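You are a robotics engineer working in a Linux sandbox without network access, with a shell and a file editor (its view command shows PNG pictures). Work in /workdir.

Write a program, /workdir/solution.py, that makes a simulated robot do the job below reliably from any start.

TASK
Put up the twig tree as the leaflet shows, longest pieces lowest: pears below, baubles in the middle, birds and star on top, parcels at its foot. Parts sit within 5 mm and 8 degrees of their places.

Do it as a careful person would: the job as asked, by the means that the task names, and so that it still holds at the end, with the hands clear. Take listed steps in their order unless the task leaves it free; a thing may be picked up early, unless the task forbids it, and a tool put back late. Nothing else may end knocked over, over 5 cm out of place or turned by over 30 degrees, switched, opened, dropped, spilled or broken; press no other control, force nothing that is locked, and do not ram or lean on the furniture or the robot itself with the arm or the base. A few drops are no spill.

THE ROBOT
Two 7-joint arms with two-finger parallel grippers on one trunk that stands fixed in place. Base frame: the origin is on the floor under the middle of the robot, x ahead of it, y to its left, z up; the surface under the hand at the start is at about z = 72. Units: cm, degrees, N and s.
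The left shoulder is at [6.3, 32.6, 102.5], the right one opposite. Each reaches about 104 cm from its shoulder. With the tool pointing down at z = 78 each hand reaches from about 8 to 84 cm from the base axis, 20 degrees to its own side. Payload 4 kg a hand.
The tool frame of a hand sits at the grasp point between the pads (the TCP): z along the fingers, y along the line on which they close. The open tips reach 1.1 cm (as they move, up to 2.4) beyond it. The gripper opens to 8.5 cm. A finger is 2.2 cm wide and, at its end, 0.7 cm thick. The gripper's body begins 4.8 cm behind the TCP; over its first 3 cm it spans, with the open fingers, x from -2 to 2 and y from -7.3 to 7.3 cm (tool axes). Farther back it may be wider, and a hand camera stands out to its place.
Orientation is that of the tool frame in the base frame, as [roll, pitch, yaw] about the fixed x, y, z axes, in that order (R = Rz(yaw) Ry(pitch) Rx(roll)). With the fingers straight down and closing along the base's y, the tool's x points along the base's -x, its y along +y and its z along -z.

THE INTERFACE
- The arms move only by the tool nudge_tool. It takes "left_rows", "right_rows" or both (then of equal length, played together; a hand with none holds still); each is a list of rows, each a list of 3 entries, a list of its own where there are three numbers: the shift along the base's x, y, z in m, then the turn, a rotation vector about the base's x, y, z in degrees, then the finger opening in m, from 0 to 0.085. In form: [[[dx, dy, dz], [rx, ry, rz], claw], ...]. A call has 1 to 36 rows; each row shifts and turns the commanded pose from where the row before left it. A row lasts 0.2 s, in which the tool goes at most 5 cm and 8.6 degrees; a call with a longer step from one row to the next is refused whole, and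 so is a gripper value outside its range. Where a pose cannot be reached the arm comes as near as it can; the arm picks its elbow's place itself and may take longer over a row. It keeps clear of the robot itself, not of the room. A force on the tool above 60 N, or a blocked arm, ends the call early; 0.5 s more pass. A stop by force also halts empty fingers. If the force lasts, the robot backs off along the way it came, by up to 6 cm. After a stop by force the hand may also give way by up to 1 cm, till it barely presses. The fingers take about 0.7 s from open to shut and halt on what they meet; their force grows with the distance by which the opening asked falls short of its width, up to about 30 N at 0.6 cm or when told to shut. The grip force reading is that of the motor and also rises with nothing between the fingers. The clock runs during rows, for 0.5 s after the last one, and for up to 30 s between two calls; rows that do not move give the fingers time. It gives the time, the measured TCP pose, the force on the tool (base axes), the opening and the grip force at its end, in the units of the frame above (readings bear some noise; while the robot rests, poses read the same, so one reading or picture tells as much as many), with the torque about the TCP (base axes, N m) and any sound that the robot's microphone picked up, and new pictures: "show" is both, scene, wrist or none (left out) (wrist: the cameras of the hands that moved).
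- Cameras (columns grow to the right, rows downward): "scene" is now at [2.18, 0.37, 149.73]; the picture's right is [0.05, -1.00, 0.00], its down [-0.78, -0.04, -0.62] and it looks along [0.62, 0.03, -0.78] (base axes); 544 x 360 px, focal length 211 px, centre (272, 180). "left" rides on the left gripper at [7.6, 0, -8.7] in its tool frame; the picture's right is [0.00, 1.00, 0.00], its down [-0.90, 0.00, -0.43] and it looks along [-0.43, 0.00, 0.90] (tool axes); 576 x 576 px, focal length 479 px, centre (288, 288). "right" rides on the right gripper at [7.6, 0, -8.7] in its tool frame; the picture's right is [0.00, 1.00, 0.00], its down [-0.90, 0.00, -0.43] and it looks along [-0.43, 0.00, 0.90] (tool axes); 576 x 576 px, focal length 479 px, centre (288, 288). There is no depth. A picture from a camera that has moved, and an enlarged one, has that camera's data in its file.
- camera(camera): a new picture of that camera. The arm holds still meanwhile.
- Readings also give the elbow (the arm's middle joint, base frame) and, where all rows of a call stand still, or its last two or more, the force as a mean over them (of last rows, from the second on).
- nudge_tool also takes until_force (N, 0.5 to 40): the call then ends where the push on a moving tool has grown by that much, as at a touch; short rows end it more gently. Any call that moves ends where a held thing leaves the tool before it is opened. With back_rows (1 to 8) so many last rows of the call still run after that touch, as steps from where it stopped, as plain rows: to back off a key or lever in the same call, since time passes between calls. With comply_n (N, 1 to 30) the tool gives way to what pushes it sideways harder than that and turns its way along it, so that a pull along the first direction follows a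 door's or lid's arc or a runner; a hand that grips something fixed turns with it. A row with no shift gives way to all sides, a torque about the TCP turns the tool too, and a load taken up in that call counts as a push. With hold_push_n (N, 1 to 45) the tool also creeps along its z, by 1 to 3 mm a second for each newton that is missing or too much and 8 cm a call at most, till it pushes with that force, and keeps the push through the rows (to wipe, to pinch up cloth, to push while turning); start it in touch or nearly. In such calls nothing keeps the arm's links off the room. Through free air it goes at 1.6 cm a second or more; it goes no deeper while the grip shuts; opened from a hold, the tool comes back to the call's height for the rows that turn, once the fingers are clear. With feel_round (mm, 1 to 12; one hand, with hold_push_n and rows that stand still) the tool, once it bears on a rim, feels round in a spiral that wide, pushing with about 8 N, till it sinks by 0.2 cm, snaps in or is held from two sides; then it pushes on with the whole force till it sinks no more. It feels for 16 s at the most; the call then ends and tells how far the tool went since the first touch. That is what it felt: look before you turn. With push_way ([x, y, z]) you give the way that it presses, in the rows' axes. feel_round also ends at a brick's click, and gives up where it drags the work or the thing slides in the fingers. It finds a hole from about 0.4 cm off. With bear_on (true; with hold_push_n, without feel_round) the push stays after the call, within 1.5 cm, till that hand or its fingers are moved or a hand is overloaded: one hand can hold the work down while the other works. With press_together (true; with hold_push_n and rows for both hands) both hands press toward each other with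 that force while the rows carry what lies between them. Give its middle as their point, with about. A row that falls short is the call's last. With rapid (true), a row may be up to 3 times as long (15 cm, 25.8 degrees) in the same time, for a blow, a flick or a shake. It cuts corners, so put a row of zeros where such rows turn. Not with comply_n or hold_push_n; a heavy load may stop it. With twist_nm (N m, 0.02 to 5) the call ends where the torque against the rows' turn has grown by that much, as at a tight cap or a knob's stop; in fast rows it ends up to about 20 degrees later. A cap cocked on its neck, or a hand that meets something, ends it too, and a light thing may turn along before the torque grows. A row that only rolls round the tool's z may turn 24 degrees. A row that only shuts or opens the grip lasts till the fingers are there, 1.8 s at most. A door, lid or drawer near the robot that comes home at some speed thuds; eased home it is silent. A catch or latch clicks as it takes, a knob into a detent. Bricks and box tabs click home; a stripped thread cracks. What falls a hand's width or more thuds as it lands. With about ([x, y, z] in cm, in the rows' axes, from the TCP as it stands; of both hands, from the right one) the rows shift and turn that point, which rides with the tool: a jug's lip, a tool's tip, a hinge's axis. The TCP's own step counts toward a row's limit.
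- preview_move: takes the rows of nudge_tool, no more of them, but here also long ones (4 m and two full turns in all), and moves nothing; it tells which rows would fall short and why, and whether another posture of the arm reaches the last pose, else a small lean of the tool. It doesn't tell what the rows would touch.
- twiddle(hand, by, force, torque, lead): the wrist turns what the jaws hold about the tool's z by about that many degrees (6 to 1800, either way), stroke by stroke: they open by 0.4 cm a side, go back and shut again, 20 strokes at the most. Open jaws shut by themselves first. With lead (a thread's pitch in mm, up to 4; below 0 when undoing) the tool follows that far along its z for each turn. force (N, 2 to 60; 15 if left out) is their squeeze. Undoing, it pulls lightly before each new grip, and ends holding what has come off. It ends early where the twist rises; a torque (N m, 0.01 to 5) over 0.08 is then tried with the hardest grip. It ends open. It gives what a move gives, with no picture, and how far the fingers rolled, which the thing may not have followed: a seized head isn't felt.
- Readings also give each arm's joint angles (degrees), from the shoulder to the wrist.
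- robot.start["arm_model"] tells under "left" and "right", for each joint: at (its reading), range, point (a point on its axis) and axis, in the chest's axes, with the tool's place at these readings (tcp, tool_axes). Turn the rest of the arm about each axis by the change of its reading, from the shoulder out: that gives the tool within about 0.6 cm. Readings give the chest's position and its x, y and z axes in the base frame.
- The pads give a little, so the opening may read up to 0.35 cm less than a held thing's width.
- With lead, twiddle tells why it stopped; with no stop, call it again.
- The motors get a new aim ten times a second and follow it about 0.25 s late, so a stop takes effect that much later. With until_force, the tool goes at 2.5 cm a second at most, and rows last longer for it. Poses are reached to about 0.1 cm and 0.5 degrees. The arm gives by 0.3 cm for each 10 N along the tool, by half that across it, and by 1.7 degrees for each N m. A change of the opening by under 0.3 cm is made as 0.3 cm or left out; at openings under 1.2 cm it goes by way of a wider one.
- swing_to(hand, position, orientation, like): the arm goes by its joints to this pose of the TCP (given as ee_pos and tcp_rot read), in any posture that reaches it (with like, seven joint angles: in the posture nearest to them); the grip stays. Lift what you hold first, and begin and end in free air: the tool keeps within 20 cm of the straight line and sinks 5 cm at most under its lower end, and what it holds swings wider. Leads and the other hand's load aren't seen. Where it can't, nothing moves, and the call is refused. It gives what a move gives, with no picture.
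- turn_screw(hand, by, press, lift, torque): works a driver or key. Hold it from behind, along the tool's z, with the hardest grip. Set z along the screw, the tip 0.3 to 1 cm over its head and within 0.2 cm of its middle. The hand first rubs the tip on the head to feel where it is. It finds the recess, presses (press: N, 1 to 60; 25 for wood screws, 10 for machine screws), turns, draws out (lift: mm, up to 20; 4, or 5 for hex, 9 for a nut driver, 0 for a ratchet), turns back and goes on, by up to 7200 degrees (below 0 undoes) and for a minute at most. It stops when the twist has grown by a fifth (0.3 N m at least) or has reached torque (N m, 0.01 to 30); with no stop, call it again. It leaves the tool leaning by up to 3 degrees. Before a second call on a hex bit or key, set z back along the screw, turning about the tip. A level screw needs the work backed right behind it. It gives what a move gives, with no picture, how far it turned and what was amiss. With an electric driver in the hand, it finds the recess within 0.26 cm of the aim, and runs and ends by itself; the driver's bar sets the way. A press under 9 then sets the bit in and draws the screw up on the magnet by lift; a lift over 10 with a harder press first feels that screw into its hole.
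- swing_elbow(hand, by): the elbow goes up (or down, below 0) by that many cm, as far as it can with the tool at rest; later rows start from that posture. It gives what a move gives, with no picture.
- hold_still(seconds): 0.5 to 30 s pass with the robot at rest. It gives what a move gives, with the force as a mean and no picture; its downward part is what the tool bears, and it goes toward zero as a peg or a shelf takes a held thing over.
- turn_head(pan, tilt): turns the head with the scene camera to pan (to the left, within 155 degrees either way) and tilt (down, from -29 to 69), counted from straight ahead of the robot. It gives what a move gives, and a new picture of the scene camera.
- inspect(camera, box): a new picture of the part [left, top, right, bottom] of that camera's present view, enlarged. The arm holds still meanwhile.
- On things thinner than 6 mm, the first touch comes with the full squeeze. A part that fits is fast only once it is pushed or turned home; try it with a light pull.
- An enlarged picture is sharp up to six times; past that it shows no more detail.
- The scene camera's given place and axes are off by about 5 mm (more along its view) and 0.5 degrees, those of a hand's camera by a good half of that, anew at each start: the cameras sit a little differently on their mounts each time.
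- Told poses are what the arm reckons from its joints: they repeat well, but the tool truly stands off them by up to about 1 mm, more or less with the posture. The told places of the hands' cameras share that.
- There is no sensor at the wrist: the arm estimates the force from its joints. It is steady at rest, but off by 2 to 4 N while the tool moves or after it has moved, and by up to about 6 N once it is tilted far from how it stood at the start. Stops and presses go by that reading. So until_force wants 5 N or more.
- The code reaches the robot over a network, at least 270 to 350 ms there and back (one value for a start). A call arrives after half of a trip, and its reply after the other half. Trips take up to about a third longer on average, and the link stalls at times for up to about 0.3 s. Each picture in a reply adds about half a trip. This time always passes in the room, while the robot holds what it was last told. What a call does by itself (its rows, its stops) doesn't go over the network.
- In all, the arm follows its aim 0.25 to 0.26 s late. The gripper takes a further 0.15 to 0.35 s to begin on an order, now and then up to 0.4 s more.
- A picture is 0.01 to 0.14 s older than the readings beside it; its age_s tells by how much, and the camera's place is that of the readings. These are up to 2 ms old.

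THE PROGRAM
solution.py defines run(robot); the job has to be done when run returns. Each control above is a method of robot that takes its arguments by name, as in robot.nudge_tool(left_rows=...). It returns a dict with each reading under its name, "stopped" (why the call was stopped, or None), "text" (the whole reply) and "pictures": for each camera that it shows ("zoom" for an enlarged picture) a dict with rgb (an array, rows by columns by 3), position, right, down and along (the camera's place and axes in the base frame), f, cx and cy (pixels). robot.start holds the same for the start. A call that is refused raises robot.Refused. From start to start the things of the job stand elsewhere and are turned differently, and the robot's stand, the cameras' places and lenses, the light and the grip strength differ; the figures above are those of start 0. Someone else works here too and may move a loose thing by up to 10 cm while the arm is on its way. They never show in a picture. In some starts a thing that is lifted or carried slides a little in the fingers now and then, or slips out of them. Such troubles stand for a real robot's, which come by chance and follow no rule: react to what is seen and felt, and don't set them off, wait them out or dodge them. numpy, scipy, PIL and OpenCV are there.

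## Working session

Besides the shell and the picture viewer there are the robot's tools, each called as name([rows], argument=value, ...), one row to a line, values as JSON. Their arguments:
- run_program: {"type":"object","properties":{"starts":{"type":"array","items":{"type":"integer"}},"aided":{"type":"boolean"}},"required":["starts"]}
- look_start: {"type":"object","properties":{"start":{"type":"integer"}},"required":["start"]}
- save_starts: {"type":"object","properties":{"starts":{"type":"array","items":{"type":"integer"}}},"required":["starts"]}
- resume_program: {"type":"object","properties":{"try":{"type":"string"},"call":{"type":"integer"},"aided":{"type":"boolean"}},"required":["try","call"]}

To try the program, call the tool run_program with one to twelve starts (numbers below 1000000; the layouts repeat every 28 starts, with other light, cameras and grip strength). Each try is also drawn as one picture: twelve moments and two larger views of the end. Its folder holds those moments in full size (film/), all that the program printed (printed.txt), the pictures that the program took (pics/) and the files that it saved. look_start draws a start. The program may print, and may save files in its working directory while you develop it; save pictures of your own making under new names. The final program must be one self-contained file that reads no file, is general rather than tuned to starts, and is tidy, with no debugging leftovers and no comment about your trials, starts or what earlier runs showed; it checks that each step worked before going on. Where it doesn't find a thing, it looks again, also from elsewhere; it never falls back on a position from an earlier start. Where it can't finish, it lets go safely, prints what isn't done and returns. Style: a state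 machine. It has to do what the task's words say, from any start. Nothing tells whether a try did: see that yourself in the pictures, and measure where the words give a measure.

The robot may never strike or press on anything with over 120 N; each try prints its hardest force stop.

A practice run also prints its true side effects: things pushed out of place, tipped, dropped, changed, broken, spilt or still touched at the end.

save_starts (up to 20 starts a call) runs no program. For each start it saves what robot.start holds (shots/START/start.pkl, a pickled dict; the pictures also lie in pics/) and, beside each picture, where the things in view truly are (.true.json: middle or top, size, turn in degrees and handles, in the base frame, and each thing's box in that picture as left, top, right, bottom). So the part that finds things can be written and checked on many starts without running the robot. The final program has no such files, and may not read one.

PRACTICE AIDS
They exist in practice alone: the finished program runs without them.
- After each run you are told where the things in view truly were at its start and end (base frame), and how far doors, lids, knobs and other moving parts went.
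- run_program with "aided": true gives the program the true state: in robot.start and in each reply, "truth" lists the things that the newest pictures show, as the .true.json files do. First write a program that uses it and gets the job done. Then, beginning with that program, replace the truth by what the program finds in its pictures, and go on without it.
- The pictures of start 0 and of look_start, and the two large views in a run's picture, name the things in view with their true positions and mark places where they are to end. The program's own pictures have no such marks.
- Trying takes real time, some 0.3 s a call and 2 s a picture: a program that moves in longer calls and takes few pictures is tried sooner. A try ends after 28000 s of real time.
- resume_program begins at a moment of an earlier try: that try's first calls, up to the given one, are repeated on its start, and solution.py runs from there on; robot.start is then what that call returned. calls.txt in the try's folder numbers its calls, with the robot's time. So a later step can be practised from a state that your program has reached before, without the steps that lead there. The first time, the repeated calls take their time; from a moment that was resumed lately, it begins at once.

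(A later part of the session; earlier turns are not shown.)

View /tmp/a.png

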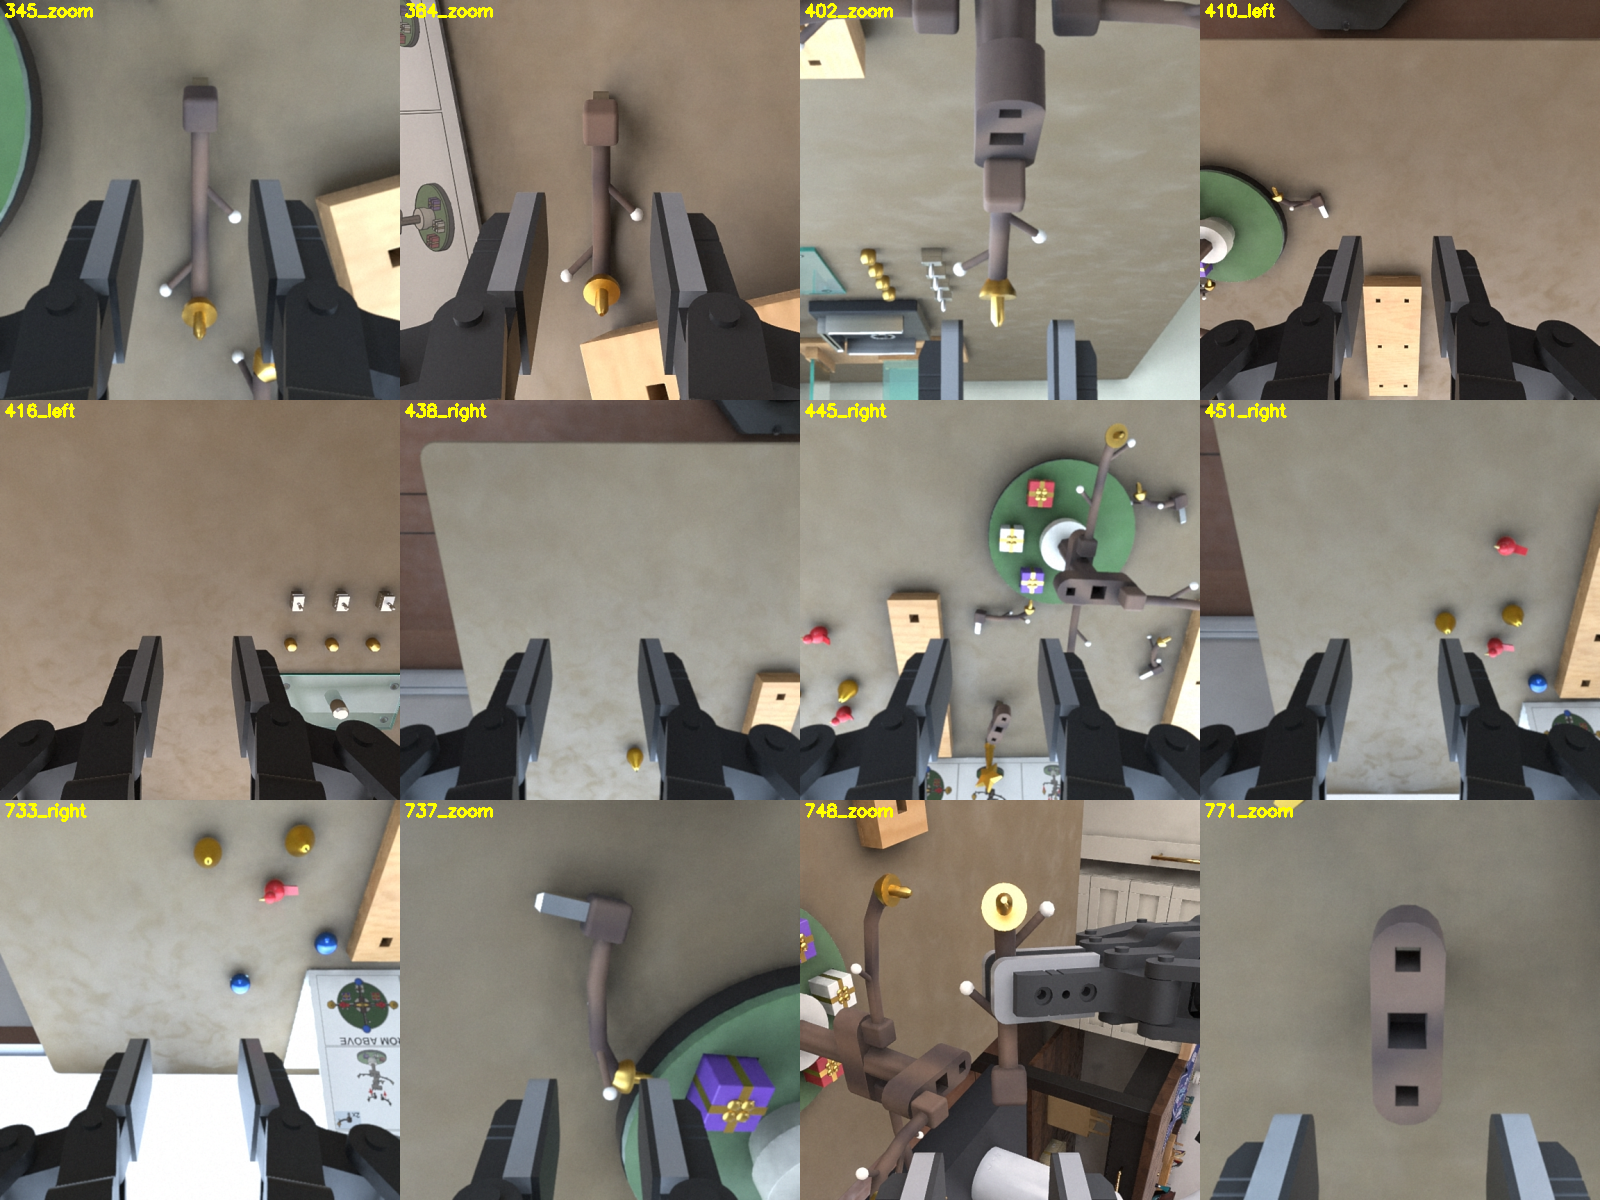

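```bash
cd /workdir; sed -n 950,1248p solution.py
```

```text
    (GREEN, 2, -0.52, -0.19, -0.15, 0.09, 0.05, 0.2), (GREEN, 0.3, -0.4, -0.15, -0.7, 0.15, 0.08, 0.4),
    (WOOD, 2, -0.035, 0.2, 0.4, 0.025, 0.055, 0.13), (WOOD, 0.4, -0.13, 0.04, 0.44, 0.05, 0.07, 0.09),
    (WOOD, 0.5, -0.06, 0.36, -0.23, 0.03, 0.08, 0.3), (BLACK, 1, 0.07, -0.33, -0.5, 0.04, 0.05, 0.35),
]
TINT_LOW, TINT_STEP, TINT_CELLS = np.array([-1.3, -1.9, -2.2]), np.array([0.015, 0.03, 0.08]), (190, 124, 42)


@functools.cache
def paint_table():
    """The likeliest paint for each cell of the tint space."""
    axes = np.ix_(*[low + step * (np.arange(n) + 0.5) for low, step, n in zip(TINT_LOW, TINT_STEP, TINT_CELLS)])
    best, table = np.zeros(TINT_CELLS), np.zeros(TINT_CELLS, np.uint8)
    for paint, weight, *numbers in PALETTE:
        far = sum(((axis - mean) / spread) ** 2 for axis, mean, spread in zip(axes, numbers, numbers[3:]))
        odds = weight / np.prod(numbers[3:]) * (1 + far / 10) ** -6.5
        table[odds > best] = paint
        best = np.maximum(best, odds)
    return table


def tints(view):
    """Each pixel's magenta, warmth and brightness."""
    logs = np.log(cv2.GaussianBlur(view.rgb.astype(np.float32), (0, 0), 0.8) + 4)
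    return cv2.transform(logs, np.array([[1, -2, 1], [1, 0, -1], [1 / 3, 1 / 3, 1 / 3]], np.float32))


def tints_against_table(view):
    """The tints less those of the table in the same picture, which are near what its camera saw of it before."""
    tint, before = tints(view), view.hand.table_tint
    sample = tint[::6, ::6].reshape(-1, 3)
    sample = sample[(np.abs(sample - before) < [0.1, 0.13, 1.0]).all(1)]
    return tint - (np.median(sample, axis=0) if len(sample) > 200 else before)


def silhouette(view, solids, margin):
    """The pixels that these (shape, pose) cover, and so many more around them."""
    covered = np.zeros(view.rgb.shape[:2], np.uint8)
    for shape, place in solids:
        for points in (apply(place, solid) for solid in shape.solids):
            if view.local(points)[:, 2].min() > 1:
                loop = cv2.convexHull(view.project(points).astype(np.int32))
                cv2.fillConvexPoly(covered, loop, 1)
                cv2.polylines(covered, [loop], True, 1, 2 * margin + 1)
    return covered > 0


def paint_map(view, table=None, known=()):
    """The paint at each pixel; UNSEEN on the robot, beyond the table's outline and on known things."""
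    cells = np.clip((tints_against_table(view) - TINT_LOW) / TINT_STEP, 0, np.subtract(TINT_CELLS, 1)).astype(np.intp)
    paints = paint_table()[cells[..., 0], cells[..., 1], cells[..., 2]]
    paints[view.rgb.min(2) > GLARE] = WHITE
    paints[silhouette(view, view.masks, 4)] = UNSEEN
    racks = [(shape, place) for shape, place in known if WOOD in shape.paints]
    if racks:
        paints[(paints == WOOD) & ~silhouette(view, racks, 3)] = GOLD
    for shape, place in known:
        covered = silhouette(view, [(shape, place)], 2)
        if covered.any():
            paints[covered & np.isin(paints, list({WHITE, *shape.paints} - {PLAIN, WOOD}))] = UNSEEN
    if table is not None:
        coarse = np.stack(np.meshgrid(*[np.arange(2, n, 4) for n in view.size]), -1)
        beyond = table_margin(table, view.on_level(coarse, TABLE)) < 0
        paints[beyond.repeat(4, 0).repeat(4, 1)[:view.size[1], :view.size[0]]] = UNSEEN
    return paints


def tally(views, maps, corner, step, nx, ny):
    """How many views show each paint at each cell of a level grid."""
    counts = np.zeros((UNSEEN, ny * nx), np.float32)
    for view, paints in zip(views, maps):
        lens = np.array([[view.f, 0, view.centre[0]], [0, view.f, view.centre[1]], [0, 0, 1]])
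        warp = lens @ np.column_stack([view.pose[0, :3] * step, view.pose[1, :3] * step, view.local(corner)])
        layer = cv2.warpPerspective(paints, warp, (nx, ny), flags=cv2.INTER_NEAREST | cv2.WARP_INVERSE_MAP,
                                    borderValue=UNSEEN).ravel()
        seen = np.flatnonzero(layer != UNSEEN)
        counts[layer[seen], seen] += 1
    return counts.reshape(UNSEEN, ny, nx)


def table_outline(views):
    """The near right and far left corner of the table top, as far as the views show it."""
    def extent(lines):
        return np.median([np.flatnonzero(line)[[0, -1]] for line in lines if line.any()], axis=0).astype(int)

    corner = np.array([0, -SPAN, TABLE])
    counts = tally(views, [paint_map(view) for view in views], corner, 0.5, 260, 4 * SPAN)
    labels, count = ndimage.label(ndimage.binary_opening(counts[PLAIN] > 0.5 * counts.sum(0), np.ones((5, 5))))
    if not count:
        raise Trouble("the table is not to be seen")
    top = labels == 1 + np.bincount(labels.ravel())[1:].argmax()
    near, far = extent(top)
    return corner[:2] + 0.5 * np.column_stack([(near, far), extent(top.T[near:far])])


def table_margin(table, points):
    """How far inside the table's outline these points are."""
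    return np.minimum(points[..., :2] - table[0], table[1] - points[..., :2]).min(-1)


class Volume:
    """For each paint and each small cell of a box: how well the views agree that the cell has that paint."""

    STEP = 0.3

    def __init__(self, views, low, high, table, known=()):
        self.views, self.low, self.known = list(views), np.asarray(low, float), list(known)
        nx, ny, nz = self.cells = np.ceil((high - self.low) / self.STEP).astype(int)
        self.evidence = np.zeros((UNSEEN, nz, ny, nx), np.int8)
        self._peaks = {}
        maps = [paint_map(view, table, [thing.solid for thing in known]) for view in views]
        for k in range(nz):
            corner = self.low + k * self.STEP * EZ
            counts = tally(views, maps, corner, self.STEP, nx, ny)
            seen = counts.sum(0)
            votes = 0.8 * counts + 0.2 * seen - 1.2 * counts[PLAIN]
            votes[WHITE] += 0.7 * counts[PLAIN]  # In the shade, white has the tint of the table.
            votes[STEEL] = 0.7 * counts[WHITE] + 0.3 * seen
            if corner[2] > TABLE + 2.4:
                votes[BARK] -= 1.2 * counts[WOOD]
            self.evidence[:, k] = 100 * votes / (seen + 0.3)

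    def peaks(self, paint, width):
        """Places where a lump of this paint, about so wide, stands out; the clearest first."""
        if (paint, width) not in self._peaks:
            size = (int(width / self.STEP) | 1,) * 2
            smooth = np.array([cv2.blur(layer.astype(np.int16), size) for layer in self.evidence[paint]])
            smooth = (smooth[:-2] + smooth[1:-1] + smooth[2:]) // 3
            cells = np.argwhere(smooth > 20)
            cells = cells[np.argsort(-smooth[tuple(cells.T)])]
            places, found = self.low + self.STEP * (cells[:, ::-1] + EZ), []
            while len(places) and len(found) < 150:
                found.append(places[0])
                places = places[(((places - places[0]) * [1, 1, 0.5]) ** 2).sum(1) > max(width, 1.2) ** 2]
            found = np.reshape(found, (-1, 3))
            for shape, place in (thing.solid for thing in self.known):
                found = found[shape.heights(apply(inv(place), found)) > 0.2]
            self._peaks[paint, width] = found
        return self._peaks[paint, width]

    def score(self, kind, rots, origins):
        """The mean evidence at the kind's probes, for stacks of rotations and origins."""
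        spots = np.reshape(rots, (-1, 3)).astype(np.float32) @ (kind.probes.T / self.STEP)
        spots = spots.reshape(*rots.shape[:-1], -1)
        spots += ((origins - self.low) / self.STEP + 0.5)[..., None].astype(np.float32)
        sunk = np.maximum(TABLE - self.low[2] - self.STEP * (spots[..., 2, :].min(-1) - 0.5), 0)
        index = kind.probe_paints.astype(np.int32)
        for k in (2, 1, 0):
            index = index * int(self.cells[k]) + spots[..., k, :].clip(0, self.cells[k] - 1).astype(np.int32)
        return self.evidence.take(index).mean(-1) / 100 - 0.3 * sunk

    def guesses(self, kind, count, level=None):
        """Rough poses for things of this kind, the likeliest first; upright ones if a level is given."""
        rng, upright = np.random.default_rng(0), level is not None
        anchor, paint, width = kind.anchor
        tried = np.array([turn(EZ * yaw) for yaw in range(0, 360, 6)])
        if not upright:
            tried = all_turns(3000 if kind.shape.radius > 3 else 300)
        rots, origins = [], []
        for place in self.peaks(paint, width)[:20 * count]:
            at = place - tried @ anchor
            if upright:
                at[:, 2] = level
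            best = np.argsort(-self.score(kind, tried, at))[:5]
            rots, origins = rots + list(tried[best]), origins + list(at[best])
        if not rots:
            return []
        rots, origins = np.array(rots), np.array(origins)
        freedom = np.array([1, 1, 0, 0, 0, 1] if upright else [1] * 6) * np.repeat([1, 1.5 / kind.shape.radius], 3)
        for size in np.geomspace(0.5 * max(width, 1.0), 0.08, 10):
            steps = rng.normal(size=(32, 6)) * freedom * size * (np.arange(32) > 0)[:, None]
            new_rots = Rotation.from_rotvec(steps[:, 3:]).as_matrix() @ rots[:, None]
            new_origins = (origins + rots @ kind.shape.centre)[:, None] + steps[:, :3] - new_rots @ kind.shape.centre
            scores = self.score(kind, new_rots, new_origins)
            rows = np.argsort(-scores.max(1))[:max(20 * count, int(0.8 * len(rots)))]
            pick = rows, scores[rows].argmax(1)
            rots, origins, scores = new_rots[pick], new_origins[pick], scores[pick]
        guesses = []
        for place, score in zip(map(pose, origins, rots), scores):
            rivals = [other for other in guesses
                      if np.linalg.norm(apply(place, anchor) - apply(other, anchor)) < 2 * width + 1]
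            if score > 0.15 and len(rivals) < 3 - upright and all(kind.apart(place, other) > 1.5 for other in rivals):
                guesses.append(place)
        return guesses[:count]


@functools.cache
def all_turns(count):
    return Rotation.random(count, random_state=0).as_matrix()


def best_views(views, shape, place, count):
    """The views that show most of a shape at this pose, at the largest size."""
    points = apply(place, shape.points[::max(1, len(shape.points) // 24)])
    shown = []
    for view in views:
        inside = view.inside(view.project(points))
        share = (inside & ~view.hidden(points)).mean() if inside.any() else 0
        shown.append(share ** 2 * view.scale(points.mean(0)))
    return [views[k] for k in np.argsort(shown)[::-1][:count] if shown[k] > 0.1 * max(shown)]


def sighting(volume, kind, place, upright, reaches):
    """A thing fitted to the volume's views from this pose on. An upright one is given more credit."""
    body = Body(kind.shape, place, best_views(volume.views, kind.shape, place, 5), UPRIGHT if upright else FREE)
    fit([body], reaches, [thing.solid for thing in volume.known])
    colour = volume.score(kind, body.pose[:3, :3], body.pose[:3, 3])
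    sunk = max(TABLE - 0.2 - apply(body.pose, kind.shape.firm_points)[:, 2].min(), 0)
    thing = Thing(kind, body.pose, (body.score + 0.08 * upright - sunk) * np.sqrt(max(colour, 0)), upright)
    return thing


def jolted(kind, place, upright, rng):
    """The pose, moved and turned a little at random; now and then also rolled about the thing's length."""
    step = rng.normal(size=6) * ([1, 1, 0, 0, 0, 1] if upright else 1) * np.repeat([0.25, 12], 3)
    middle = kind.probes.mean(0)
    length = np.linalg.svd(kind.probes - middle)[2][0]
    roll = rng.uniform(-180, 180) if not upright and rng.random() < 0.5 else 0
    return shifted(place @ pose(middle, turn(roll * length)) @ pose(rot=turn(step[3:])) @ pose(-middle), step[:3])


def find(volume, wanted):
    """Things of the wanted kinds (a kind may be listed twice), the best founded first; some may be missing."""
    def chosen():
        missing, found = list(wanted), []
        for thing in sorted(seen, key=lambda thing: -thing.merit):
            if thing.kind in missing and thing.merit > PLAUSIBLE and not any(map(thing.overlaps, volume.known + found)):
                missing.remove(thing.kind)
                found.append(thing)
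        return found

    seen, rng = [], np.random.default_rng(0)
    for kind in dict.fromkeys(wanted):
        standing = TABLE - kind.shape.points[:, 2].min()
        reaches = (1.5, 0.8, 0.4, 0.2) if kind.flat else (0.8, 0.5, 0.3, 0.15)
        for level in (standing,) if kind.flat else (standing, RACK_TOP, None):
            guesses = volume.guesses(kind, (2 if level else 4) * wanted.count(kind) + 2, level)
            seen += [sighting(volume, kind, place, bool(level), reaches) for place in guesses]
    for thing in chosen():
        for k in range(0 if thing.merit > 0.7 else 3 if thing.merit > 0.55 else 18):
            upright = thing.upright and (thing.kind.flat or k % 3 == 0)
            place = jolted(thing.kind, thing.pose, upright, rng)
            seen.append(sighting(volume, thing.kind, place, upright, (0.8, 0.5, 0.3, 0.15)))
            thing = max(thing, seen[-1], key=lambda thing: thing.merit)
    return chosen()


def search(views, low, high, table, wanted, known):
    """Finds the wanted things in a box. What is found for sure is masked, and the rest is looked for again."""
    found, missing = [], list(wanted)
    while missing:
        more = find(Volume(views, low, high, table, known + found), missing)
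        sure = [thing for thing in more if thing.merit > SURE]
        if not sure:
            return found + more
        found += sure
        for thing in sure:
            missing.remove(thing.kind)
    return found


@functools.cache
def tumbles(kind):
    """Turns about its anchor that cover all the ways in which a thing may lie."""
    kept, anchor = [], kind.anchor[0]
    for rot in [*Rotation.create_group("O").as_matrix(), *all_turns(1500)]:
        if all(gap(kind.like(pose(rot=rot), other), other)[1] > (30 if kind.folds else 13) for other in kept):
            kept.append(pose(rot=rot))
    return pose(anchor) @ np.array(kept) @ pose(-anchor)


def find_turn(thing, views, others):
    """Fits a small part anew from turns all round, for views that show it large. It likely rests on the table."""
    def credit(body):
        off_table = abs(apply(body.pose, shape.points)[:, 2].min() - TABLE)
        return (body.score - 0.55) * body.seen - 200 * min(off_table, 0.3) + 15 * (body in upright)

    shape, anchor = thing.kind.shape, thing.kind.anchor[0]
    upright = [Body(shape, yawed(yaw, apply(thing.pose, anchor) - anchor), views, (2, 2, 2, 0.2, 0.2, 30))
               for yaw in range(0, 360, 30)]
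    bodies = upright + [Body(shape, place, views, pivot=anchor) for place in thing.pose @ tumbles(thing.kind)]
    for reaches, kept in (((0.6, 0.35, 0.2), 24), ((0.3, 0.15, 0.08), 1)):
        for body in bodies:
            fit([body], reaches, others)
        bodies = sorted(bodies, key=credit)[-kept:]
    return Thing(thing.kind, bodies[0].pose, bodies[0].score, angle(bodies[0].pose[:3, 2], EZ) < 2)


# ---------------------------------------------------------------------------
# The arms: kinematics, and the robot's controls.
# ---------------------------------------------------------------------------

UPPER_ARM, FOREARM, WRIST_TO_TCP = 42.08, 31.43, 30.95
JOINT_LOW = np.array([-172, -123, -172, 14, -172, 10, -171])
JOINT_HIGH = np.array([172, 123, 172, 142, 172, 114, 171])
SWIVEL = 55.0
DOWN = np.diag([-1.0, 1.0, -1.0])
CAMERA = pose((7.635, 0, -8.665), frame((-0.4302, 0, 0.9024), (-0.9024, 0, -0.4302)))
MOUNT_SLACK = (0.4, 0.4, 0.6, 0.5, 0.5, 0.5)
```

```bash
cd /workdir; cat > /tmp/ends.py <<'EOF'
import sys, cv2, numpy as np, glob, os, re
out=sys.argv[1]; rows=[]
for run in sys.argv[2:]:
    fs=[f for f in glob.glob(f'/workdir/runs/{run}/pics/*.png') if 'zoom' not in f and 'scene' not in f]
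    fs.sort(key=lambda f:int(re.match(r'\d+',os.path.basename(f)).group()))
    ims=[]
    for f in fs[-4:]:
        im=cv2.resize(cv2.imread(f),(400,400),interpolation=cv2.INTER_AREA)
        cv2.putText(im,run[-3:]+' '+os.path.basename(f)[:-4],(4,16),0,0.55,(0,255,255),2); ims.append(im)
    rows.append(np.hstack(ims))
cv2.imwrite(out,np.vstack(rows))
EOF
python3 /tmp/ends.py /tmp/e1.png 040_start426 040_start431 040_start437 040_start444
python3 /tmp/ends.py /tmp/e2.png 040_start449 040_start455 040_start462 040_start468
python3 /tmp/ends.py /tmp/e3.png 040_start470 040_start479 040_start485 040_start497
for n in 227 255 283 311 339 367 395; do for d in runs/*_start$n; do [ -f $d/out.txt ] && echo $d $(grep -c SURVEY $d/out.txt) $(wc -l < $d/calls.txt); done; done
```

```text
runs/034_start283 1 587
runs/037_start367 2 630
runs/039_start395 1 557
```

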